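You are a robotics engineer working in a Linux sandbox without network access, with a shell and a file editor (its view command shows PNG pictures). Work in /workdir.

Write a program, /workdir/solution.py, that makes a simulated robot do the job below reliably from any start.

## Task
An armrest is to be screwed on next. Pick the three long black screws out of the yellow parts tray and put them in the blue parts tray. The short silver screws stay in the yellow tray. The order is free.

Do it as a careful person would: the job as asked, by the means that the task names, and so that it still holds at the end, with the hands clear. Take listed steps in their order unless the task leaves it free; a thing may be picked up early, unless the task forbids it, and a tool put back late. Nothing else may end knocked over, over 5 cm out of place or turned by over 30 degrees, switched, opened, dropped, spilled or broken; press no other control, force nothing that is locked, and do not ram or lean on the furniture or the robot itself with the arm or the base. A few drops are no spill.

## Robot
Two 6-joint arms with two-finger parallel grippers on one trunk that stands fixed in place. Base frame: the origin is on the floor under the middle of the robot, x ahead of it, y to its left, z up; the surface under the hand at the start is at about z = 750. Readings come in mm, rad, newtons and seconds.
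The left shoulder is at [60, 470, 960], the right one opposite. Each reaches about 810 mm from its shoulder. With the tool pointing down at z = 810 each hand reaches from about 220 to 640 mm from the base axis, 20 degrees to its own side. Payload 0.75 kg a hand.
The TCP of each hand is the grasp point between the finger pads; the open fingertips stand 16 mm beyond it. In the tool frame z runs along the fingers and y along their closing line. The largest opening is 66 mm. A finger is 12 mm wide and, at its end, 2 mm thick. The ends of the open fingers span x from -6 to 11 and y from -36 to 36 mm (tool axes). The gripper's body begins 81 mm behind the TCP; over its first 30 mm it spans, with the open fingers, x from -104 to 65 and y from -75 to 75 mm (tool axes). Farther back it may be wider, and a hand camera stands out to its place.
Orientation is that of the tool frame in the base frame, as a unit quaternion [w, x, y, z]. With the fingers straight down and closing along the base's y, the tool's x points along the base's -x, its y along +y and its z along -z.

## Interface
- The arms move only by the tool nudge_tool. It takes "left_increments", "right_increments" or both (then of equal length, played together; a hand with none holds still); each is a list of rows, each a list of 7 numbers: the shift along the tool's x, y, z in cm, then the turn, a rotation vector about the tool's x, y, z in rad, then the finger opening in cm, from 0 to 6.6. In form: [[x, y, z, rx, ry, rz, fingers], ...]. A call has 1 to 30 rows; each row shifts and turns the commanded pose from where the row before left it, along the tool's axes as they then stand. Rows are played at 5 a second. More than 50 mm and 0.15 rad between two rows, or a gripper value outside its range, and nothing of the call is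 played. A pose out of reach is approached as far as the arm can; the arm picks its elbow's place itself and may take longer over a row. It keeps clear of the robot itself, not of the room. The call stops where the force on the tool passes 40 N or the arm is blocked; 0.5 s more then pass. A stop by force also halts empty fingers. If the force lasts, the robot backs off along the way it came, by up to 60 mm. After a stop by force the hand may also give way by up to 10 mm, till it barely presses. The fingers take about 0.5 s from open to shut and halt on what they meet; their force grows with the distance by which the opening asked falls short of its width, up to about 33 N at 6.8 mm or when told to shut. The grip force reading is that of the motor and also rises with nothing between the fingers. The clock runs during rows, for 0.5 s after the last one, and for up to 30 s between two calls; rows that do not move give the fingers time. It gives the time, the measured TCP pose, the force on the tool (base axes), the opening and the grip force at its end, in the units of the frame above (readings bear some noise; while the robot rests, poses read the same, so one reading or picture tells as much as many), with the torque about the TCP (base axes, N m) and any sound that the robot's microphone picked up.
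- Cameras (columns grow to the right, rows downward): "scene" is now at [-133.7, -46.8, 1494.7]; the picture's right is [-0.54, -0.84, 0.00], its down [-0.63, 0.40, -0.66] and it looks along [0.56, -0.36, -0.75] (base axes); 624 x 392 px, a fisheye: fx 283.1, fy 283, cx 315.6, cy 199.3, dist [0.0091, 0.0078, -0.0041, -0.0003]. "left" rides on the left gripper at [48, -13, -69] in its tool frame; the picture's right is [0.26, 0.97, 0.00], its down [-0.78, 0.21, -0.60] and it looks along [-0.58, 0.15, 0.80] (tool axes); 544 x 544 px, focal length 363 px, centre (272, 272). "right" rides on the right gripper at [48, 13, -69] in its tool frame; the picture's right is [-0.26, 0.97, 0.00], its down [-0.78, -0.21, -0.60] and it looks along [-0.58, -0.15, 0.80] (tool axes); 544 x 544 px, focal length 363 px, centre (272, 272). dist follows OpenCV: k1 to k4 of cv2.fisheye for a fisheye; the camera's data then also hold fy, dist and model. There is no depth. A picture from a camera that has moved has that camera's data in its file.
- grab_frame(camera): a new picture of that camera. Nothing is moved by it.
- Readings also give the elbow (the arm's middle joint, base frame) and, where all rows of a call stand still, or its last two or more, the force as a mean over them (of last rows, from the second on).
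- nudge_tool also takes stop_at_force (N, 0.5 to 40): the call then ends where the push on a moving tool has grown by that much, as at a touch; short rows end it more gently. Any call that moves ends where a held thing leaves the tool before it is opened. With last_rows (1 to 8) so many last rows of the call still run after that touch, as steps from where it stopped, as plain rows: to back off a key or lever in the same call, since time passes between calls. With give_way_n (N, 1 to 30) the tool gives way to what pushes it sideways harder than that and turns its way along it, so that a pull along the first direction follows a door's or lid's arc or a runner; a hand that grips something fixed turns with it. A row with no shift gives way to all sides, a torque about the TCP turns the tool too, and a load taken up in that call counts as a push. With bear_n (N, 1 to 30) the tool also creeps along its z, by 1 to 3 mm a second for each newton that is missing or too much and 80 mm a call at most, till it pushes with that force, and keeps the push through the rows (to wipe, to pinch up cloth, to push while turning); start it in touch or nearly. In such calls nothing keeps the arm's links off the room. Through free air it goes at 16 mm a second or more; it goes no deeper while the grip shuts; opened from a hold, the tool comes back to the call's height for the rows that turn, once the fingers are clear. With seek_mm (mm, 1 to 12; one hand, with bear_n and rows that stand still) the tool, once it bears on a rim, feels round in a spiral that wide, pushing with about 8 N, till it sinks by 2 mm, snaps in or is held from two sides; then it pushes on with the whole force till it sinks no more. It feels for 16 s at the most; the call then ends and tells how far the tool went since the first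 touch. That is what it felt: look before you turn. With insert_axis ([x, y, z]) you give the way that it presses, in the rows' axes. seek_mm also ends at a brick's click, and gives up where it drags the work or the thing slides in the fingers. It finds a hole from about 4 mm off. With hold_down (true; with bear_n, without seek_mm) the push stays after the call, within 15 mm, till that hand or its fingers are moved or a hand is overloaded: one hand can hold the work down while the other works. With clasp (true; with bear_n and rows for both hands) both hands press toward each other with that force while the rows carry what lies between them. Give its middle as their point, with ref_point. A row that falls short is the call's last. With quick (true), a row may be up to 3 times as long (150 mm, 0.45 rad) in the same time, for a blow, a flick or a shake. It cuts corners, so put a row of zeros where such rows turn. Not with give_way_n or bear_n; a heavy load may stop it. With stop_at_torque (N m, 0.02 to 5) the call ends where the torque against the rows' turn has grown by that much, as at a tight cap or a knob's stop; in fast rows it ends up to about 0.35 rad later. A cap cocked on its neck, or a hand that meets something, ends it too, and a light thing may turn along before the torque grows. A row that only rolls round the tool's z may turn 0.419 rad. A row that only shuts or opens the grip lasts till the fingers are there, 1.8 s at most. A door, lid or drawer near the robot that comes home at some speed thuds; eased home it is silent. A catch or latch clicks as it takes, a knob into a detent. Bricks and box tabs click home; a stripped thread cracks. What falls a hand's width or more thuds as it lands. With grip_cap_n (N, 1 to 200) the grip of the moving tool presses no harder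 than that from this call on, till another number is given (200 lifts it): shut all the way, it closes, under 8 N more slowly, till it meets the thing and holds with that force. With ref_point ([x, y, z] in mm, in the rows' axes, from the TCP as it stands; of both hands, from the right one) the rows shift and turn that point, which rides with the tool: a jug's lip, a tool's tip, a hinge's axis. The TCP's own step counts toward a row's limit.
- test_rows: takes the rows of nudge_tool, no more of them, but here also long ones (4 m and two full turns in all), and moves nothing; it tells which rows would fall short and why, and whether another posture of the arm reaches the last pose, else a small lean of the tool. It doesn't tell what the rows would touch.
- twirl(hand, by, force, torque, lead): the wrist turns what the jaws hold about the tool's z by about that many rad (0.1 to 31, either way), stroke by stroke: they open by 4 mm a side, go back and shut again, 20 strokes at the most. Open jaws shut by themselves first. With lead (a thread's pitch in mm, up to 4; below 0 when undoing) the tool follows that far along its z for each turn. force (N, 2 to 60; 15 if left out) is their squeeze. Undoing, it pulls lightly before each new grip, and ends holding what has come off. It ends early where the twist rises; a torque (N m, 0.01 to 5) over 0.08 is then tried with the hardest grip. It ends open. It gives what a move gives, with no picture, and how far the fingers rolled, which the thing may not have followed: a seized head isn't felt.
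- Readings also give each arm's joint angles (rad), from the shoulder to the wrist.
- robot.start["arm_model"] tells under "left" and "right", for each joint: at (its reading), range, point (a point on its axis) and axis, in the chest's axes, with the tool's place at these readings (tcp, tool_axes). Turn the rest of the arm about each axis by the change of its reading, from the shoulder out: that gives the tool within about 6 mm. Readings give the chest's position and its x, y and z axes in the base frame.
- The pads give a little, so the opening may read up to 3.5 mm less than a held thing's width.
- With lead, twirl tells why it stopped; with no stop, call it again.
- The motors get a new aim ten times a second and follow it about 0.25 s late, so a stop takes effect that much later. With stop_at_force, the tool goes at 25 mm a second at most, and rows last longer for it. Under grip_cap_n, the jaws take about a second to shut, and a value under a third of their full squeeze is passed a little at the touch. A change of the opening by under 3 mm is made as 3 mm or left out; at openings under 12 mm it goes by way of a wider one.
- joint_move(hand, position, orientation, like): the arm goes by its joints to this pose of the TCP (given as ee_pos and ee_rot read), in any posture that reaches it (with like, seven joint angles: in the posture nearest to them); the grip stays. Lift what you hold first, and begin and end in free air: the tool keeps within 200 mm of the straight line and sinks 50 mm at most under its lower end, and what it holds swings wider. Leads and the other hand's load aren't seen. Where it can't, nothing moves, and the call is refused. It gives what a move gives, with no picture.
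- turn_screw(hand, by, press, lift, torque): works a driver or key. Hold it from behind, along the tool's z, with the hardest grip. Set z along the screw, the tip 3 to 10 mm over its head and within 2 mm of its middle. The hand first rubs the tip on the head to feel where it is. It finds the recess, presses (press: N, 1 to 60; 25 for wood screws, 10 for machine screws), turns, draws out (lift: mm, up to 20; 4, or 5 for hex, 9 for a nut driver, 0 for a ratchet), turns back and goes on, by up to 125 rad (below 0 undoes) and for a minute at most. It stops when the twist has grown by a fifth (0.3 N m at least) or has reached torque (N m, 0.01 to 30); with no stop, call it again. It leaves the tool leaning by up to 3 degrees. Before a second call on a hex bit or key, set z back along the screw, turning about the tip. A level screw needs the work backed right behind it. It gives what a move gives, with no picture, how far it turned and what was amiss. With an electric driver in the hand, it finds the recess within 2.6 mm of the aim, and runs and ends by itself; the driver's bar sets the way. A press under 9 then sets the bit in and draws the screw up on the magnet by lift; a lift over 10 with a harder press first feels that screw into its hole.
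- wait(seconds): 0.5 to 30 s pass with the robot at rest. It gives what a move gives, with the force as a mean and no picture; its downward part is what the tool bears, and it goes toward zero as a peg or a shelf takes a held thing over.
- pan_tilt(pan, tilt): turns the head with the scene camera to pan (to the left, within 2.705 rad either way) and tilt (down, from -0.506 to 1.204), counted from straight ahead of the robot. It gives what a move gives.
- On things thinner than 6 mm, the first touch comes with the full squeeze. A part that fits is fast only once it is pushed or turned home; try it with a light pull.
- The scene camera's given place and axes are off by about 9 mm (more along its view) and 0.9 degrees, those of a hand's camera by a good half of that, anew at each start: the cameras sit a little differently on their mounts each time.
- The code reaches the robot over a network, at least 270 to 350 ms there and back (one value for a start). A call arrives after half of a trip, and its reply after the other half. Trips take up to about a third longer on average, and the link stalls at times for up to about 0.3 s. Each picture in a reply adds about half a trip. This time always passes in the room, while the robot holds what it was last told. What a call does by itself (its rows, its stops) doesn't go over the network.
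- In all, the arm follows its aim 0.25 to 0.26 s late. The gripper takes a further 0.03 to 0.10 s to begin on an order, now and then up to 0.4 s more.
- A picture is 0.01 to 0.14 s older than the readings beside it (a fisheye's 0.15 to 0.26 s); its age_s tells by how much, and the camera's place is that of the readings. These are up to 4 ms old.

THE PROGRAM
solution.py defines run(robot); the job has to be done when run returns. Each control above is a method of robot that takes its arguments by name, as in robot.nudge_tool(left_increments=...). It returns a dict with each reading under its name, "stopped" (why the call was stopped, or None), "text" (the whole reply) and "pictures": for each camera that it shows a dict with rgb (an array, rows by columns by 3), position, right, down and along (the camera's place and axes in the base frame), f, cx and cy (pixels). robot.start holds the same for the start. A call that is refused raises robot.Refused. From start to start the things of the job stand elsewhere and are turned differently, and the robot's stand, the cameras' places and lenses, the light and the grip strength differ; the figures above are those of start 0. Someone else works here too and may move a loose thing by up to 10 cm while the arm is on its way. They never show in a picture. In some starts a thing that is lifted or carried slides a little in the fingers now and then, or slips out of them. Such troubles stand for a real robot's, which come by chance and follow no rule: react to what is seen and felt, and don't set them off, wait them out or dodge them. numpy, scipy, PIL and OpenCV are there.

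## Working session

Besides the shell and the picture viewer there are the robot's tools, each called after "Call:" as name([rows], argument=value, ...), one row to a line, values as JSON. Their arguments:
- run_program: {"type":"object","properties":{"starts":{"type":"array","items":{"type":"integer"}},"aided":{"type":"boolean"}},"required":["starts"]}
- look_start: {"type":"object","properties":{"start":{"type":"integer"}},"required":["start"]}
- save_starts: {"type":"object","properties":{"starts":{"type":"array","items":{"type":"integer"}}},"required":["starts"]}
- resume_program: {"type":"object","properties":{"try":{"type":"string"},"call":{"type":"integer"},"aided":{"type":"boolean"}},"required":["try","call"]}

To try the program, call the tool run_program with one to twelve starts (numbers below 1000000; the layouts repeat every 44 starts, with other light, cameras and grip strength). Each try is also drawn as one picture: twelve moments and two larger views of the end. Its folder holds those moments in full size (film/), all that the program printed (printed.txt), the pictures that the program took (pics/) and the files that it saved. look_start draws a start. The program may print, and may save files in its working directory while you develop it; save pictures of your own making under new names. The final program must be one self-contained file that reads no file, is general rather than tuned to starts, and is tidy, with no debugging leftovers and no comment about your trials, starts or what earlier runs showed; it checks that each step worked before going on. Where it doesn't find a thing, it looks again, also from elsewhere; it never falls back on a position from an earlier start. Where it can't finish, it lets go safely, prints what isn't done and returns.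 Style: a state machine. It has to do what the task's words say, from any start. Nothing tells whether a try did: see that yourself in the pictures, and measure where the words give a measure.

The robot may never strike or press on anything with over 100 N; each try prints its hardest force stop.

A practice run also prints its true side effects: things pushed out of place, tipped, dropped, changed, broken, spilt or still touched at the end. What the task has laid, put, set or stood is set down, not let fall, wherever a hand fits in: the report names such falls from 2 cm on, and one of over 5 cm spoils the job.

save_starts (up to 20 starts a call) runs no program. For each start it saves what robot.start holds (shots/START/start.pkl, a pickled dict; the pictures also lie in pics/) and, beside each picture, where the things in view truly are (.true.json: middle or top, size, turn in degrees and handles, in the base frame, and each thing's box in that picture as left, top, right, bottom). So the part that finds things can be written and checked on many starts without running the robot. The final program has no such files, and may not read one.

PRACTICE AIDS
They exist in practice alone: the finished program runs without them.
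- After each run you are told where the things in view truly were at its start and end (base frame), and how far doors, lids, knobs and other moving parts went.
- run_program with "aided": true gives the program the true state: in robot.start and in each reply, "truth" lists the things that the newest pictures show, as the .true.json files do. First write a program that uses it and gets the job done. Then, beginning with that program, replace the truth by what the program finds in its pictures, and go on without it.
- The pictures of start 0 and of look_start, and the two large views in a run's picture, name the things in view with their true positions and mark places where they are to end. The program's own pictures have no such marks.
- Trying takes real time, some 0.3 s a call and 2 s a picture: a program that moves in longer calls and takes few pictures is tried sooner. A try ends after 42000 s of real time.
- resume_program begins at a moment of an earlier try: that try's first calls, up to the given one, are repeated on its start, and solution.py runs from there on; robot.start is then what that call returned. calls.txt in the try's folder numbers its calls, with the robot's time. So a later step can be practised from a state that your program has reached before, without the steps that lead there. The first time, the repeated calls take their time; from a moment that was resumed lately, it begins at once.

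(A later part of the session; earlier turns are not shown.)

```bash
cd /workdir && ls && wc -l src/*.py && cat src/a_head.py src/b_vision.py
```

```text
a.png
b.png
c.png
dump.py
e1.py
e2.py
ed.py
lib0.py
m0.png
m12.png
m24.png
m36.png
mk.sh
mont.py
pics
reach.py
rp.py
runs
sc.py
shots
solution.py
src
start0
t1.py
t10.py
t2.py
t3.py
t4.py
t5.py
t6.py
t7.py
t8.py
t9.py
tp.py
tv.py
tv2.py
tv3.py
zoom.py
  153 src/a_head.py
  355 src/b_vision.py
  182 src/c_arm.py
  169 src/d_plan.py
  306 src/e_job.py
   84 src/z_dev.py
 1249 total
"""Move the three long black screws from the yellow parts tray to the blue one.

The scene camera finds the two trays roughly. Everything finer comes from a hand camera, which is
calibrated on its own fingertips; the rim of a tray in the same picture tells how far the hand
truly lies from its reading. Where no one hand reaches both a screw and the blue tray, the screw
is laid on the bench for the other hand. Lengths are in mm and angles in rad, in the base frame
unless a name or comment says otherwise.
"""
from dataclasses import dataclass, replace
from enum import Enum, auto

import cv2
import numpy as np
from scipy.ndimage import map_coordinates
from scipy.optimize import least_squares
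from scipy.spatial.transform import Rotation

# ---------------------------------------------------------------- the things and the hand

SCREWS_WANTED = 3
BENCH = 750.0
RIM = BENCH + 26.0
TRAY_FLOOR = BENCH + 4.0
TRAY_HALF = np.array([65.0, 50.0])
TRAY_CORNER = 12.0
TRAY_WALL = 3.0

SCREW_TILT = np.radians(10)        # a lying screw rests on its tip and the edge of its head
SHANK_HEIGHT = 4.7                 # of the middle of the shank over what the screw lies on
SHANK_PROFILE = [(-10.0, 2.3), (-9.3, 2.9), (10.0, 2.9)]           # (along the axis, radius)
HEAD_PROFILE = [(10.0, 5.6), (10.8, 6.3), (12.0, 6.1), (13.2, 4.7), (14.0, 2.4)]

TIP = np.array([3.5, 0.0, 16.0])   # the point between the fingertips, from the TCP in tool axes
UP = np.array([0.0, 0.0, 1.0])
FINGERS_DOWN = np.diag([-1.0, 1.0, -1.0])
WIDE_OPEN = 66.0
GRASP_OPEN = 18.0
ON_SHANK = 6.0


def turn(vector):
    return Rotation.from_rotvec(vector).as_matrix()


def turn_between(first, second):
    """The rotation vector, in the axes of `first`, that takes `first` to `second`."""
    return Rotation.from_matrix(first.T @ second).as_rotvec()


def length(vectors):
    return np.linalg.norm(vectors, axis=-1)


def unit(vectors):
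    return vectors / np.maximum(length(vectors)[..., None], 1e-9)


def wrapped(angle):
    return (angle + np.pi) % (2 * np.pi) - np.pi


def placed(points, x, y, yaw, z):
    """Points given in a thing's own frame, once it stands at x, y, z and is turned by yaw."""
    cos, sin = np.cos(yaw), np.sin(yaw)
    return points @ np.array([[cos, sin, 0], [-sin, cos, 0], [0, 0, 1]]) + [x, y, z]


def level_grid(middle, half_size, step, z):
    """A square of points at height z; x runs along its columns and y along its rows."""
    offsets = np.arange(-half_size, half_size + step / 2, step)
    x, y = np.meshgrid(middle[0] + offsets, middle[1] + offsets)
    return np.stack([x, y, np.full_like(x, z, dtype=float)], axis=-1)


def finger(side, opening, heights):
    """Corners of one finger's cross sections so far back from its end (from TIP, tool axes)."""
    return np.array([[x, side * (opening / 2 + y), -h] for h in heights
                     for x in (5.0 + 0.2 * h, -4.9 - 0.36 * h) for y in (0.1 * h, 1.7 + 0.445 * h)])


def fingers(opening, heights):
    return np.vstack([finger(side, opening, heights) for side in (-1, 1)])


def finger_root(side, opening):
    """Corners of the block that a finger stands on (from TIP, tool axes)."""
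    return np.array([[x, side * (opening / 2 + y), -h] for x, h in
                     [(14, 41), (22, 47), (24, 54), (20, 66), (-28, 66)] for y in (4, 26)])


def screw_part(profile):
    """Surface points of a turned part of a lying screw whose head points along +x."""
    around = np.linspace(0, 2 * np.pi, 16, endpoint=False)
    points = np.array([[u, r * np.cos(a), r * np.sin(a)] for u, r in profile for a in around])
    return points @ turn([0, -SCREW_TILT, 0]).T + SHANK_HEIGHT * UP


SCREW_PARTS = [screw_part(SHANK_PROFILE), screw_part(HEAD_PROFILE)]
SCREW_AXIS = np.array([np.cos(SCREW_TILT), 0.0, np.sin(SCREW_TILT)])
SCREW_ENDS = np.outer([-9.0, 11.0], SCREW_AXIS) + SHANK_HEIGHT * UP
SCREW_END_RADII = np.array([3.0, 6.5])
TRAY_TOP = np.array([[*(np.multiply(corner, TRAY_HALF - TRAY_CORNER)
                        + TRAY_CORNER * np.array([np.cos(a), np.sin(a)])), RIM - BENCH]
                     for k, corner in enumerate([(1, 1), (-1, 1), (-1, -1), (1, -1)])
                     for a in np.linspace(k, k + 1, 6) * np.pi / 2])
TRAY_BODY = np.vstack([TRAY_TOP, TRAY_TOP * [1, 1, 0]])


@dataclass
class Tray:
    colour: str
    xy: np.ndarray
    yaw: float

    def outside_by(self, points):
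        """The level distance of points from the tray's outline, below zero inside it."""
        cos, sin = np.cos(self.yaw), np.sin(self.yaw)
        local = (points[..., :2] - self.xy) @ np.array([[cos, -sin], [sin, cos]])
        beyond = np.abs(local) - (TRAY_HALF - TRAY_CORNER)
        return length(np.maximum(beyond, 0)) + np.minimum(beyond.max(axis=-1), 0) - TRAY_CORNER

    def holds(self, point):
        return bool(self.outside_by(point) < 0)


@dataclass(eq=False)
class Screw:
    xy: np.ndarray      # the middle of the shank
    yaw: float          # from the tip towards the head
    floor: float        # the height of what it lies on

    def placed(self, points):
        return placed(points, *self.xy, self.yaw, self.floor)

    def carried(self, before, after):
        """Where the screw is once the tray that it lies in has gone from one place to another."""
        turned = after.yaw - before.yaw
        xy = placed(np.append(self.xy - before.xy, 0), *after.xy, turned, 0)[:2]
        return replace(self, xy=xy, yaw=self.yaw + turned)


def floor_under(point, trays):
    return TRAY_FLOOR if any(tray.holds(point) for tray in trays) else BENCH


class Setback(Exception):
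    """A step did not work out as planned."""


class Slipped(Setback):
    """The screw has left the fingers."""


# ---------------------------------------------------------------- seeing

def camera_pose(picture):
    axes = np.array([picture["right"], picture["down"], picture["along"]], float).T
    return np.array(picture["position"], float), Rotation.from_matrix(axes).as_matrix()


class View:
    """A picture, with the measures of colour that tell the trays from the wood."""

    def __init__(self, picture):
        self.picture = picture
        smooth = cv2.GaussianBlur(picture["rgb"].astype(np.float32), (0, 0), 0.8)
        red, green, blue = np.log(smooth + 10).transpose(2, 0, 1)
        self.value = smooth.max(axis=2)
        self.colours = {"yellow": green - blue, "blue": blue - red}
        self.shades = {"yellow": green, "blue": blue}
        self.covered = np.zeros(self.value.shape, bool)
        self.darkness = -self.value / np.percentile(self.value, 85)
        self.lit = self.darkness < -0.3
        self.wood = {}

    def project(self, points):
        raise NotImplementedError

    def sample(self, image, points):
        """What an image of this view holds where the points show; zero outside the picture."""
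        pixels = self.project(points).astype(np.float32)
        return cv2.remap(image.astype(np.float32), pixels[..., 0], pixels[..., 1], cv2.INTER_LINEAR)

    def measure_wood(self):
        warm = self.lit & ~self.covered & (self.colours["blue"] < np.median(self.colours["blue"]))
        return {name: float(np.median(image[warm])) for name, image in self.colours.items()}

    def tray_mask(self, colour):
        if colour == "yellow":
            least = max(self.wood[colour] + 0.25, 0.45)
        else:
            least = min(self.wood[colour] + 0.75, 0.3)
        return (self.colours[colour] > least) & self.lit & ~self.covered


class SceneView(View):
    """A picture of the fisheye on the head."""

    def __init__(self, picture):
        super().__init__(picture)
        self.centre, self.axes = camera_pose(picture)
        self.covered = ~self.lit
        bench = level_grid([500, 0], 200, 5, BENCH)
        warm = self.sample(self.colours["blue"], bench) < -0.2
        warm &= self.sample(self.lit, bench) > 0.9
        self.wood = {name: float(np.median(self.sample(image, bench)[warm])) if warm.any() else 0.0
                     for name, image in self.colours.items()}

    def bare(self, points):
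        """Which points show bare wood."""
        return np.all([np.abs(self.sample(self.colours[name], points) - self.wood[name]) < 0.15
                       for name in self.wood] + [self.sample(self.lit, points) > 0.9], axis=0)

    def project(self, points):
        picture = self.picture
        seen = (points - self.centre) @ self.axes
        angle = np.arctan2(np.linalg.norm(seen[..., :2], axis=-1), seen[..., 2])
        radius = angle * (1 + sum(k * angle ** (2 * i + 2) for i, k in enumerate(picture["dist"])))
        return (unit(seen[..., :2]) * radius[..., None] * [picture["f"], picture["fy"]]
                + [picture["cx"] - 0.5, picture["cy"] - 0.5])


class HandView(View):
    """A picture of a hand camera.

    `fault` is what the arm's reading is wrong by: a tilt about x, a tilt about y and a height.
    The level place and heading of the fingertips are taken as read, so that whatever is found in
    the picture is found where this hand has to go to reach it.
    """

    def __init__(self, picture, arm):
        super().__init__(picture)
        self.read_tip, self.read_rot, self.opening = arm.read_tip, arm.read_rot, arm.opening
        self.camera_axes, self.wood = arm.camera_axes, arm.wood
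        self.fault = arm.fault.copy()
        self.mount(arm.camera_place)

    def mount(self, camera_place):
        self.camera_place = camera_place
        covered = np.zeros(self.value.shape, np.uint8)
        for side in (-1, 1):
            for part in (finger(side, self.opening, (0, 55)), finger_root(side, self.opening)):
                fill_hull(covered, self.pinhole((part - camera_place) @ self.camera_axes))
        self.covered = cv2.dilate(covered, np.ones((7, 7), np.uint8)) > 0

    def hand(self, fault=None):
        """The true place of the fingertips and the true tool axes."""
        fault = self.fault if fault is None else fault
        return self.read_tip + fault[2] * UP, turn([fault[0], fault[1], 0]) @ self.read_rot

    def camera(self, fault=None):
        tip, rot = self.hand(fault)
        return tip + rot @ self.camera_place, rot @ self.camera_axes

    @property
    def centre(self):
        return self.camera()[0]

    def pinhole(self, seen):
        picture = self.picture
        return (seen[..., :2] / np.maximum(seen[..., 2:], 5.0) * picture["f"]
                + [picture["cx"] - 0.5, picture["cy"] - 0.5])

    def project(self, points, fault=None):
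        centre, axes = self.camera(fault)
        return self.pinhole((points - centre) @ axes)

    def on_level(self, pixel, z):
        """The point at height z that shows at a pixel; None if the pixel looks too near level."""
        picture = self.picture
        centre, axes = self.camera()
        ray = unit(axes @ [pixel[0] + 0.5 - picture["cx"], pixel[1] + 0.5 - picture["cy"],
                           picture["f"]])
        return centre + ray * (z - centre[2]) / ray[2] if ray[2] < -0.25 else None

    def shows(self, pixels):
        """Which pixels lie within the picture and are not hidden by the fingers."""
        columns, rows = np.round(pixels).astype(int).T
        height, width = self.covered.shape
        inside = (columns > 1) & (columns < width - 2) & (rows > 1) & (rows < height - 2)
        return inside & ~self.covered[rows.clip(0, height - 1), columns.clip(0, width - 1)]


def fill_hull(image, pixels):
    hull = cv2.convexHull(np.round(np.clip(pixels, -9000, 9000) * 8).astype(np.int32))
    cv2.fillConvexPoly(image, hull, 1, shift=3)


def outline(parts, to_pixels, spacing):
    """Model points along the outline of some convex parts, with their outward normals in pixels."""
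    hulls, found = [], []
    for corners in parts:
        pixels = to_pixels(corners)
        order = cv2.convexHull(pixels.astype(np.float32), returnPoints=False)[:, 0]
        order = np.append(order, order[0])
        edges = np.diff(pixels[order], axis=0)
        run = np.append(0, np.cumsum(np.linalg.norm(edges, axis=1)))
        along = np.arange(spacing / 2, run[-1], max(spacing, run[-1] / 400))
        points = np.stack([np.interp(along, run, axis) for axis in corners[order].T], axis=1)
        normals = unit(edges[np.searchsorted(run, along) - 1] @ np.array([[0, -1], [1, 0]]))
        hulls.append(pixels[order].astype(np.float32))
        found.append((points, normals))
    for i, (points, normals) in enumerate(found):
        free = np.array([all(cv2.pointPolygonTest(hull, tuple(pixel), True) < -1.5
                             for j, hull in enumerate(hulls) if j != i)
                         for pixel in to_pixels(points).tolist()], bool)
        found[i] = points[free], normals[free]
    return np.vstack([points for points, _ in found]), np.vstack([normals for _, normals in found])


def fit_outline(parts, to_pixels, image, usable, guess, prior, spread, reaches, spacing=4.0,
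                tolerance=1.3):
    """Fit a model's outline to the edges where `image` falls off outwards.

    to_pixels(parameters, points) draws the model and usable(points, pixels) tells which points
    count. Each round looks for edges within one of `reaches` (pixels). Returns the parameters,
    the number of outline points in view and the share of them that lie on an edge.
    """
    best, in_view, misses = np.array(guess, float), 0, np.array([])
    for reach in reaches:
        points, normals = outline(parts, lambda p: to_pixels(best, p), spacing)
        pixels = to_pixels(best, points)
        keep = usable(points, pixels)
        points, normals, pixels, in_view = points[keep], normals[keep], pixels[keep], keep.sum()
        if in_view < 6:
            return best, in_view, 0.0
        steps = np.arange(-reach - 1, reach + 1.1, 0.5)
        line = pixels[:, None] + normals[:, None] * steps[:, None]
        profile = map_coordinates(image, [line[..., 1], line[..., 0]], order=1, mode="nearest")
        fall = -np.gradient(profile, axis=1)
        fall *= usable(np.repeat(points, len(steps), axis=0), line.reshape(-1, 2)).reshape(fall.shape)
        peak = fall[:, 1:-1].argmax(axis=1) + 1
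        before, at, after = (fall[np.arange(in_view), peak + k] for k in (-1, 0, 1))
        shift = np.clip(0.5 * (before - after) / np.minimum(before - 2 * at + after, -1e-6), -1, 1)
        edges = pixels + normals * (steps[peak] + 0.5 * shift)[:, None]
        clear = at > 0.012

        def residuals(parameters):
            off = ((edges - to_pixels(parameters, points)) * normals).sum(axis=1)[clear]
            softness = max(0.8, reach / 4)
            robust = np.sign(off) * np.sqrt(np.log1p((off / softness) ** 2))
            return np.concatenate([robust, (parameters - prior) / spread])

        best = least_squares(residuals, best, x_scale=spread, max_nfev=12).x
        misses = ((edges - to_pixels(best, points)) * normals).sum(axis=1)[clear]
    return best, in_view, float((np.abs(misses) < tolerance).sum() / in_view)


def find_camera_place(view):
    """Where the camera truly sits on the hand, from the fingertips in its picture, or None."""
    span, nominal = 30.0, view.camera_place
    parts = [finger(side, view.opening, (0, span)) for side in (-1, 1)]

    def to_pixels(place, points):
        return view.pinhole((points - place) @ view.camera_axes)

    def usable(points, pixels):
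        return (points[:, 2] > 1 - span) & (np.abs(pixels - 272) < 268).all(axis=1)

    fits = [fit_outline(parts, to_pixels, view.darkness, usable, nominal + offset, nominal,
                        np.full(3, 8.0), (30, 15, 6, 3))
            for offset in ([0, 0, 0], [0, 0, -8], [0, 0, 8], [7, 0, 0], [-7, 0, 0])]
    place, _, share = max(fits, key=lambda fit: fit[2])
    return place if share > 0.7 else None


def spot_tray(view, colour, middle, half_size, last=None):
    """The best rough place for a tray around `middle`, and the share of it seen in its colour."""
    step = 3.0
    grid = level_grid(middle, half_size, step, RIM - 6)
    coloured = view.sample(view.tray_mask(colour), grid)
    other = view.sample(view.lit & ~view.covered, grid) - coloured
    window = level_grid([0, 0], 108, step, 0)
    best = None
    for yaw in np.arange(-90, 90, 5) * np.pi / 180 + (last.yaw if last else 0):
        outside = Tray(colour, np.zeros(2), yaw).outside_by(window)
        body = (outside < 0) / np.count_nonzero(outside < 0)
        halo = ((outside > 6) & (outside < 30)) / np.count_nonzero(outside < 0)
        seen, bare, spilt = (cv2.filter2D(image, -1, kernel, borderType=cv2.BORDER_CONSTANT)
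                             for image, kernel in ((coloured, body), (other, body), (coloured, halo)))
        score = seen - 0.5 * bare - 0.5 * spilt
        if last:
            score -= 0.0003 * np.linalg.norm(grid[..., :2] - last.xy, axis=-1)
            score -= 0.04 * abs(yaw - last.yaw)
        cell = np.unravel_index(score.argmax(), score.shape)
        if best is None or score[cell] > best[0]:
            best = score[cell], Tray(colour, grid[cell][:2], yaw), float(seen[cell])
    return best[1:]


def fit_tray(view, tray, fault_spread):
    """Fit a tray's rim near `tray`. Returns the tray and the reading's fault, or None."""
    def to_pixels(parameters, points):
        return view.project(placed(points, *parameters[:3], BENCH), parameters[3:])

    def usable(_, pixels):
        return view.shows(pixels)

    colour = view.colours[tray.colour]
    prior = np.array([*tray.xy, tray.yaw, *view.fault])
    spread = np.array([20, 20, 0.15, *fault_spread])
    rough, _, _ = fit_outline([TRAY_TOP], to_pixels, colour, usable, prior, prior, spread,
                              (40, 26, 16, 10), spacing=6.0)
    fine, in_view, share = fit_outline([TRAY_TOP], to_pixels,
                                       colour + 0.7 * view.shades[tray.colour], usable,
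                                       rough, prior, spread, (8, 4, 2), spacing=6.0)
    if in_view < 35 or share < 0.65:
        return None
    mask = view.tray_mask(tray.colour)
    body = np.zeros(mask.shape, np.uint8)
    fill_hull(body, to_pixels(fine, TRAY_BODY))
    near = cv2.dilate(body, np.ones((61, 61), np.uint8)) > 0
    if (mask & (body > 0)).sum() < 0.85 * (mask & near).sum() + 1:
        return None
    return Tray(tray.colour, fine[:2], fine[2]), fine[3:]


def see_tray(view, tray, fault_spread, may_have_moved):
    """Find a tray where it was last, or wherever else it shows, and correct the view by it."""
    fit = fit_tray(view, tray, fault_spread)
    if fit is None and may_have_moved:
        rough, share = spot_tray(view, tray.colour, tray.xy, 210, last=tray)
        fit = fit_tray(view, rough, fault_spread) if share > 0.15 else None
    if fit is None:
        return None
    found, view.fault = fit
    return found


def find_black_screws(view, trays, around, radius):
    """The black screws that lie within `radius` of a point."""
    distance = np.linalg.norm(view.centre - [*around[:2], BENCH])
    size = int(16 * view.picture["f"] / distance) | 1
    ground = cv2.morphologyEx(view.value, cv2.MORPH_CLOSE,
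                              cv2.getStructuringElement(cv2.MORPH_ELLIPSE, (size, size)))
    dark = np.clip((0.7 - (view.value + 2) / (ground + 2)) / 0.25, 0, 1) * ~view.covered
    count, labels, boxes, middles = cv2.connectedComponentsWithStats((dark > 0.5).astype(np.uint8))
    screws = []
    for label in range(1, count):
        spot = view.on_level(middles[label], TRAY_FLOOR + SHANK_HEIGHT)
        if spot is None or np.linalg.norm(spot[:2] - around[:2]) > radius:
            continue
        scale = view.picture["f"] / ((spot - view.centre) @ view.camera()[1][:, 2])
        if not 45 < boxes[label, cv2.CC_STAT_AREA] / scale ** 2 < 900:
            continue
        left = cv2.dilate((labels == label).astype(np.uint8), np.ones((5, 5), np.uint8)) * dark
        while left.sum() / scale ** 2 > 45:
            screw, shape = match_screw(view, left, spot, floor_under(spot, trays), scale)
            if screw is None:
                break
            left = left * (cv2.dilate(shape, np.ones((5, 5), np.uint8)) == 0)
            if all(np.linalg.norm(screw.xy - other.xy) > 5 for other in screws):
                screws.append(screw)
    return screws


def screw_shape(view, screw, size, origin=(0, 0)):
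    shape = np.zeros(size, np.uint8)
    for part in SCREW_PARTS:
        fill_hull(shape, view.project(screw.placed(part)) - origin)
    return shape


def match_screw(view, dark, spot, floor, scale):
    """The lying screw that best explains a dark patch, and its pixels; or None twice."""
    half, margin = int(24 * scale), int(44 * scale)
    anchor = view.project(np.array([*spot[:2], floor + SHANK_HEIGHT]))
    column, row = np.round(anchor).astype(int)
    window = np.s_[max(row - margin, 0):row + margin, max(column - margin, 0):column + margin]
    patch, known = dark[window].astype(np.float32), (~view.covered[window]).astype(np.float32)
    border = np.ones((int(3.5 * scale) | 1,) * 2, np.uint8)
    best = (0.0,)
    for yaw in np.arange(24) * np.pi / 12:
        shape = screw_shape(view, Screw(spot[:2], yaw, floor), (2 * half + 1,) * 2, anchor - half)
        body = shape / np.float32(shape.sum())
        halo = (cv2.dilate(shape, border) - shape) / np.float32(shape.sum())
        filled, visible, spilt = (cv2.filter2D(image, -1, kernel, borderType=cv2.BORDER_CONSTANT)
                                  for image, kernel in ((patch, body), (known, body), (patch, halo)))
        score = filled - 0.7 * (visible - filled) - 0.4 * spilt
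        cell = np.unravel_index(score.argmax(), score.shape)
        if score[cell] > best[0]:
            best = score[cell], yaw, (cell[1] + window[1].start, cell[0] + window[0].start)
    middle = view.on_level(best[2], floor + SHANK_HEIGHT) if best[0] > 0.2 else None
    if middle is None:
        return None, None
    screw, share = fit_screw(view, Screw(middle[:2], best[1], floor))
    shape = screw_shape(view, screw, dark.shape)
    seen = (shape > 0) & ~view.covered
    if share < 0.45 or seen.sum() < 0.4 * shape.sum() + 1 or dark[seen].mean() < 0.6:
        return None, None
    inner = cv2.dilate(shape, border)
    around = (cv2.dilate(inner, border) > inner) & ~view.covered
    lighter = view.value[around] + 4 > 1.9 * (np.median(view.value[seen]) + 4)
    return (screw, shape) if lighter.sum() > 0.7 * around.sum() else (None, None)


def fit_screw(view, screw):
    """Fit a screw's outline near `screw`. Returns it with the share of its outline on edges."""
    def to_pixels(parameters, points):
        return view.project(placed(points, *parameters, screw.floor))

    prior = np.array([*screw.xy, screw.yaw])
    fit, _, share = fit_outline(SCREW_PARTS, to_pixels, view.darkness,
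                                lambda _, pixels: view.shows(pixels), prior, prior,
                                np.array([5, 5, 0.3]), (7, 4, 3), spacing=2.5, tolerance=2.0)
    return Screw(fit[:2], fit[2], screw.floor), share
```

```bash
cd /workdir && cat src/c_arm.py src/d_plan.py
```

```text
# ---------------------------------------------------------------- moving

# What friction lets each joint differ from its aim by, from the waist to the wrist's roll. A joint
# that turns forward sits at the first figure and one that turns back at the second.
LAG_FORWARD = np.array([-0.003, -0.002, -0.007, -0.004, -0.004, -0.004])
LAG_BACK = np.array([0.003, 0.038, 0.007, 0.004, 0.004, 0.004])
ROW_SHIFT, ROW_TURN, ROWS_PER_CALL = 45.0, 0.14, 30


class Chain:
    """The links of an arm: waist, shoulder, elbow, and a wrist that rolls, bends and rolls."""

    def __init__(self, start, hand):
        model = start["arm_model"][hand]
        shoulder, elbow, wrist = np.array(model["point"])[[1, 3, 5]]
        self.shoulder = shoulder + start["chest position"]
        self.upper_arm, self.forearm = length(elbow - shoulder), length(wrist - elbow)
        self.hand = TIP + [0, 0, length(model["tcp"] - wrist)]

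    def stretch(self, tip, rot):
        """The distance from the shoulder to the wrist."""
        return length(tip - rot @ self.hand - self.shoulder)

    def pose(self, joints):
        waist, shoulder, elbow = joints[:3]
        upper, fore = (Rotation.from_euler("ZY", [waist, angle]).as_matrix()
                       for angle in (shoulder, shoulder + elbow))
        rot = fore @ Rotation.from_euler("ZYZ", joints[3:]).as_matrix()
        wrist = self.shoulder + upper[:, 2] * self.upper_arm + fore[:, 2] * self.forearm
        return wrist + rot @ self.hand, rot

    def joints(self, tip, rot):
        """The joint angles for one pose or many; out of reach, for the nearest to it."""
        a, b = self.upper_arm, self.forearm
        wrist = tip - rot @ self.hand - self.shoulder
        span = np.clip(length(wrist), 100, a + b - 5)
        waist = np.arctan2(wrist[..., 1], wrist[..., 0])
        shoulder = (np.arctan2(length(wrist[..., :2]), wrist[..., 2])
                    - np.arccos((a * a + span * span - b * b) / (2 * a * span)))
        elbow = np.arccos((span * span - a * a - b * b) / (2 * a * b))
        fore = Rotation.from_euler("ZY", np.stack([waist, shoulder + elbow], axis=-1)).as_matrix()
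        m = np.swapaxes(fore, -1, -2) @ rot
        return np.stack([waist, shoulder, elbow, np.arctan2(m[..., 1, 2], m[..., 0, 2]),
                         np.arccos(np.clip(m[..., 2, 2], -1, 1)),
                         np.arctan2(m[..., 2, 1], -m[..., 2, 0])], axis=-1)


class Arm:
    """One arm with its camera. `tip` and `rot` are where it truly is, as far as that is known."""

    def __init__(self, robot, hand):
        self.robot, self.hand = robot, hand
        self.chain = Chain(robot.start, hand)
        self.fault = np.zeros(3)
        self.read(robot.start)
        self.aim, self.lag = (self.read_tip, self.read_rot), np.zeros(6)
        self.asked_opening, self.holding = WIDE_OPEN, False
        centre, axes = camera_pose(robot.start["pictures"][hand])
        self.camera_axes = self.read_rot.T @ axes
        self.stated_place = self.camera_place = (centre - self.read_tip) @ self.read_rot
        self.calibrated, self.wood = False, None

    def read(self, reply):
        w, x, y, z = reply[f"{self.hand}_ee_rot"]
        self.read_rot = Rotation.from_quat([x, y, z, w]).as_matrix()
        self.read_tip = reply[f"{self.hand}_ee_pos"] + self.read_rot @ TIP
        self.opening = reply[f"{self.hand}_grip_width"]

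    @property
    def tip(self):
        return self.read_tip + self.fault[2] * UP

    @property
    def rot(self):
        return turn([*self.fault[:2], 0]) @ self.read_rot

    def look(self):
        picture = self.robot.grab_frame(camera=self.hand)["pictures"][self.hand]
        centre, axes = camera_pose(picture)
        self.read_rot = axes @ self.camera_axes.T
        self.read_tip = centre - self.read_rot @ self.stated_place
        view = HandView(picture, self)
        if not self.calibrated and not self.holding:
            place = find_camera_place(view)
            if place is not None:
                self.camera_place, self.calibrated = place, True
                view.mount(place)
        if self.wood is None:
            self.wood = view.wood = view.measure_wood()
        return view

    def move(self, tip, rot, opening=None, pace=40.0, press=0.0):
        """Take the fingertips along a straight line, at about `pace` mm a row.

        With `press` the shoulder then aims so many mm lower, so that they come to rest on what is
        there. Friction can read as a force that stops a call, so one stop is tried again.
        """
        if opening is not None:
            self.asked_opening = opening
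        for _ in range(2):
            aims, lag = self.path(tip - self.fault[2] * UP, turn([*self.fault[:2], 0]).T @ rot, pace)
            if press:
                joints = self.chain.joints(*aims[-1])
                lower = np.array([0, press / length((tip - self.chain.shoulder)[:2]), 0, 0, 0, 0])
                aims, lag = aims + [self.chain.pose(joints + lower)] * 2, lag - lower
            if self.play(aims):
                self.lag = lag
                if not press:
                    self.correct_aim()
                return
        raise Setback(f"the {self.hand} arm was stopped")

    def grip(self, opening):
        """Open or shut the fingers in steps, since they may slide on what they rest on."""
        steps = np.linspace(self.opening, opening, int(abs(opening - self.opening) / 3.2) + 1)[1:]
        self.asked_opening = opening
        if not self.play([self.aim] * (len(steps) + 2), [*steps.clip(0, WIDE_OPEN), opening, opening]):
            raise Setback(f"the {self.hand} fingers were stopped")

    def path(self, tip, rot, pace):
        """The aims that lead the reading to a pose despite friction, and the joints' lag there."""
        chain, lag = self.chain, self.lag
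        first, last = chain.joints(self.read_tip, self.read_rot), chain.joints(tip, rot)
        rows = max(length(tip - self.read_tip) / pace, np.abs(last - first).max() / 0.16)
        aims, before = [], first
        for part in (1 - np.cos(np.linspace(0, np.pi, int(1.3 * rows) + 4)[1:])) / 2:
            joints = chain.joints(self.read_tip + part * (tip - self.read_tip),
                                  chain.pose(first + part * (last - first))[1])
            lag = np.clip(lag - 12 * (joints - before), LAG_FORWARD, LAG_BACK)
            aims.append(chain.pose(joints - lag))
            before = joints
        return aims + aims[-1:], lag

    def play(self, aims, openings=None):
        """Send the aim through these poses. Returns whether all rows were played."""
        rows, openings = [], openings or [self.asked_opening] * len(aims)
        for (tip, rot), (next_tip, next_rot), opening in zip([self.aim] + aims, aims, openings):
            shift = next_tip - next_rot @ TIP - tip + rot @ TIP
            twist = turn_between(rot, next_rot)
            count = int(max(length(shift) / ROW_SHIFT, length(twist) / ROW_TURN)) + 1
            rows += [[*(shift @ rot @ turn(twist * k / count) / count / 10).tolist(),
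                      *(twist / count).tolist(), opening / 10] for k in range(count)]
        whole = True
        for call in np.array_split(np.array(rows), -(-len(rows) // ROWS_PER_CALL)):
            reply = self.robot.nudge_tool(**{f"{self.hand}_increments": call.tolist()})
            self.read(reply)
            whole = not reply["stopped"] and "out of reach" not in reply["text"]
            if not whole:
                break
        if whole:
            self.aim = aims[-1]
        else:
            self.aim, self.lag = (self.read_tip, self.read_rot), np.zeros(6)
        if self.holding and self.opening < 1.0:
            self.holding = False
            raise Slipped("the screw slipped out of the fingers")
        return whole

    def correct_aim(self):
        """Rows only change the aim, so keep the record of it in step with where the arm rests.

        The lag is steady only where the shoulder has been sinking; elsewhere just gross errors count.
        """
        tip, rot = self.chain.pose(self.chain.joints(self.read_tip, self.read_rot) - self.lag)
        error = tip - self.aim[0]
        if self.lag[1] == LAG_FORWARD[1] or length(error) > 12:
            self.aim = (self.aim[0] + 0.7 * error,
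                        self.aim[1] @ turn(0.7 * turn_between(self.aim[1], rot)))

    def rise(self, height):
        """Draw the fingers back along their own line until their ends are that high."""
        if self.tip[2] < height - 3:
            axis = self.rot[:, 2]
            self.move(self.tip + axis * (height - self.tip[2]) / axis[2], self.rot, pace=20.0)

    def park(self):
        place = np.array([330.0, 400.0 * np.sign(self.chain.shoulder[1]), 1005.0])
        if length(self.tip - place) > 30:
            self.rise(RIM + 60)
            self.move(place, FINGERS_DOWN, WIDE_OPEN)


# ---------------------------------------------------------------- planning

# The lowest corners of the hand's body: its camera, its rail and its bracket (from TIP, tool axes).
HAND_BODY = np.array([[x, side * y, z] for side in (-1, 1) for x, y, z in
                      [(57, 30, -85), (15, 75, -97), (-25, 75, -97), (-107, 25, -106)]], float)
SURVEY_RAY = np.array([-np.sin(0.35), 0.0, np.cos(0.35)])     # clear of the fingers, tool axes
SURVEY_DISTANCE = 220.0
WORST_COST = 30.0


@dataclass
class Plan:
    tip: np.ndarray
    rot: np.ndarray
    cost: float

    def back(self, distance):
        """The place so far back along the fingers' line."""
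        return self.tip - distance * self.rot[:, 2]

    def at_height(self, z):
        return self.back((self.tip[2] - z) / self.rot[2, 2])

    def following(self, before, after):
        """The same pose with respect to a screw or tray that is now seen at another place."""
        turned = wrapped(after.yaw - before.yaw)
        tip = placed(self.tip - [*before.xy, 0], *after.xy, turned, 0)
        return Plan(tip, turn(turned * UP) @ self.rot, self.cost)


def hand_turns(arm, point, heading, sideways):
    """Tool orientations of all headings, upright or leaning outward and up to `sideways` off that."""
    outward = np.arctan2(*(point[:2] - arm.chain.shoulder[:2])[::-1])
    leans = [np.zeros(3)] + [lean * np.array([np.sin(way), -np.cos(way), 0])
                             for way in outward + np.arange(-sideways, sideways + 0.1, np.pi / 9)
                             for lean in np.radians(np.arange(4, 45, 4))]
    headings = turn(np.outer(heading + np.arange(36) * np.pi / 18, UP)) @ FINGERS_DOWN
    return (turn(leans)[:, None] @ headings).reshape(-1, 3, 3)


def carried_points(points, tips, rots):
    """Points of the hand (from TIP, tool axes) for each of many poses."""
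    return tips[:, None] + points @ np.swapaxes(rots, 1, 2)


def excess(value, limit, scale):
    return (np.maximum(value - limit, 0) / scale) ** 2


def posture_cost(arm, tips, rots):
    """How hard poses are on the arm: stretched out, leaning, or near the end of the wrist's roll."""
    stretch = arm.chain.stretch(tips, rots)
    roll = np.abs(arm.chain.joints(tips, rots)[:, 5])
    cost = excess(stretch, 550, 22) + excess(np.arccos(-rots[:, 2, 2].clip(-1, 1)), 0, 0.5)
    return np.where((stretch > 596) | (roll > 2.85), np.inf, cost + excess(roll, 1.6, 1.5))


def wall_gap(points, trays, target):
    """The room between points and the trays, for a hand that works at `target`."""
    gap = np.inf
    for tray in trays:
        outside = tray.outside_by(points)
        level = -TRAY_WALL - outside if tray.holds(target) else outside
        gap = np.minimum(gap, np.maximum(level, points[..., 2] - RIM))
    return gap


def crowding_cost(tips, rots, trays, screws, target):
    """How near the open fingers come to walls and other screws, and the body to what is below."""
    points = carried_points(fingers(GRASP_OPEN, np.arange(0, 55, 3.0)), tips, rots)
    cost = excess(-wall_gap(points, trays, target).min(axis=1), -5, 3)
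    for screw in screws:
        gaps = length(points[:, :, None] - screw.placed(SCREW_ENDS)) - SCREW_END_RADII
        cost += excess(-gaps.min(axis=(1, 2)), -7, 5)
    body = carried_points(HAND_BODY, tips, rots)
    room = body[..., 2] - BENCH
    for tray in trays:
        room = np.minimum(room, np.maximum(tray.outside_by(body) - 15, body[..., 2] - RIM))
    return cost + excess(-room.min(axis=1), -18, 4)


def cheapest(tips, rots, cost, further_cost):
    """The best pose, or None. `further_cost` is slow, so it is asked only while it can matter."""
    best, order = Plan(None, None, WORST_COST), np.argsort(cost)
    for batch in np.array_split(order, len(order) // 300 + 1):
        if cost[batch[0]] >= best.cost:
            break
        total = cost[batch] + further_cost(tips[batch], rots[batch])
        if total.min() < best.cost:
            best = Plan(tips[batch[total.argmin()]], rots[batch[total.argmin()]], total.min())
    return best if best.cost < WORST_COST else None


def roll_cost(arm, tips, rots):
    """How far the wrist has to roll from where it is."""
    now = arm.chain.joints(arm.tip, arm.rot)[5]
    return 0.1 * np.abs(arm.chain.joints(tips, rots)[:, 5] - now)


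def plan_survey(arm, point, shunned=()):
    """A pose whose camera looks steeply down on a point, not from the `shunned` orientations."""
    rots = hand_turns(arm, point, 0.0, 0.0)
    rays = rots @ SURVEY_RAY
    tips = [*point[:2], TRAY_FLOOR] - SURVEY_DISTANCE * rays - rots @ arm.camera_place
    cost = (posture_cost(arm, tips, rots) + excess(np.arccos(-rays[:, 2].clip(-1, 1)), 0.15, 0.25)
            + roll_cost(arm, tips, rots))
    for rot in shunned:
        cost += 8 * np.maximum(rots[:, :, 0] @ rot[:, 0], 0) ** 2
    return cheapest(tips, rots, cost, lambda tips, _: excess(-tips[:, 2], -RIM - 70, 10))


def plan_grasp(arm, screw, trays, others):
    """A pose with the shank between the fingers, beside the head, and their ends on the floor."""
    rots = hand_turns(arm, screw.xy, screw.yaw, np.pi)
    along = turn(screw.yaw * UP) @ SCREW_AXIS
    askew = np.arcsin(np.abs(rots[:, :, 1] @ along))
    rots, askew = rots[askew < 0.5], askew[askew < 0.5]
    middle = screw.placed(SHANK_HEIGHT * UP)

    def tips_at(grips):
        drop = -(rots @ fingers(ON_SHANK, [0]).T)[:, 2].min(axis=1)
        depth = (screw.floor + drop - grips[:, 2]) / rots[:, 2, 2]
        return grips + depth[:, None] * rots[:, :, 2]

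    ends = carried_points(fingers(ON_SHANK, [0, 9]), tips_at(np.tile(middle, (len(rots), 1))), rots)
    shift = 8.0 - ((ends - middle) @ along).max(axis=1)
    tips = tips_at(middle + shift[:, None] * along)
    cost = (posture_cost(arm, tips, rots) + excess(askew, 0, 0.25) + excess(-shift, 1, 3)
            + excess(np.abs(rots[:, 2, 1]), 0, 0.3))

    def further_cost(tips, rots):
        ends = screw.placed(SCREW_ENDS)
        rays = unit(carried_points(arm.camera_place[None], tips, rots) - ends)
        at_rim = ends + rays * (RIM - 0.1 - ends[:, 2:]) / np.maximum(rays[..., 2:], 0.1)
        hidden = np.clip(-wall_gap(at_rim, trays, screw.xy), 0, None) > 0
        return (crowding_cost(tips, rots, trays, others, screw.xy) + 4 * hidden.sum(axis=1)
                + excess(np.arccos(rays[:, 0, 2].clip(-1, 1)), 0.5, 0.4))

    return cheapest(tips, rots, cost, further_cost)


def plan_set_down(arm, held, spots, trays, others):
    """A pose that lays a screw with its ends at `held` (from TIP, tool axes) on one of the spots."""
    turns = hand_turns(arm, spots[0], 0.0, np.pi / 9)
    heights = (turns @ held.T)[:, 2] - SCREW_END_RADII
    lowest = np.minimum(heights.min(axis=1), (turns @ fingers(ON_SHANK, [0]).T)[:, 2].min(axis=1))
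    fall = (heights - lowest[:, None]).mean(axis=1)
    offsets = np.column_stack([-(turns @ held.mean(axis=0))[:, :2], -lowest])
    tips, rots = (spots[:, None] + offsets).reshape(-1, 3), np.tile(turns, (len(spots), 1, 1))
    cost = (posture_cost(arm, tips, rots) + roll_cost(arm, tips, rots)
            + np.tile(excess(fall, 0, 4), len(spots)) + excess(np.abs(rots[:, 2, 1]), 0, 0.5))

    def further_cost(tips, rots):
        ends = carried_points(held, tips, rots)
        gap = (wall_gap(ends, trays, spots[0]) - SCREW_END_RADII).min(axis=1)
        cost = crowding_cost(tips, rots, trays, others, spots[0]) + excess(-gap, -14, 5)
        for screw in others:
            apart = length(ends[:, :, None] - screw.placed(SCREW_ENDS)).min(axis=(1, 2))
            cost += excess(-apart, -28, 8)
        return cost

    return cheapest(tips, rots, cost, further_cost)


def spots_in(tray):
    spots = np.array([[x, y, 0] for x in (0, -19, 19, -38, 38) for y in (0, -20, 20)], float)
    return placed(spots, *tray.xy, tray.yaw, TRAY_FLOOR)
```

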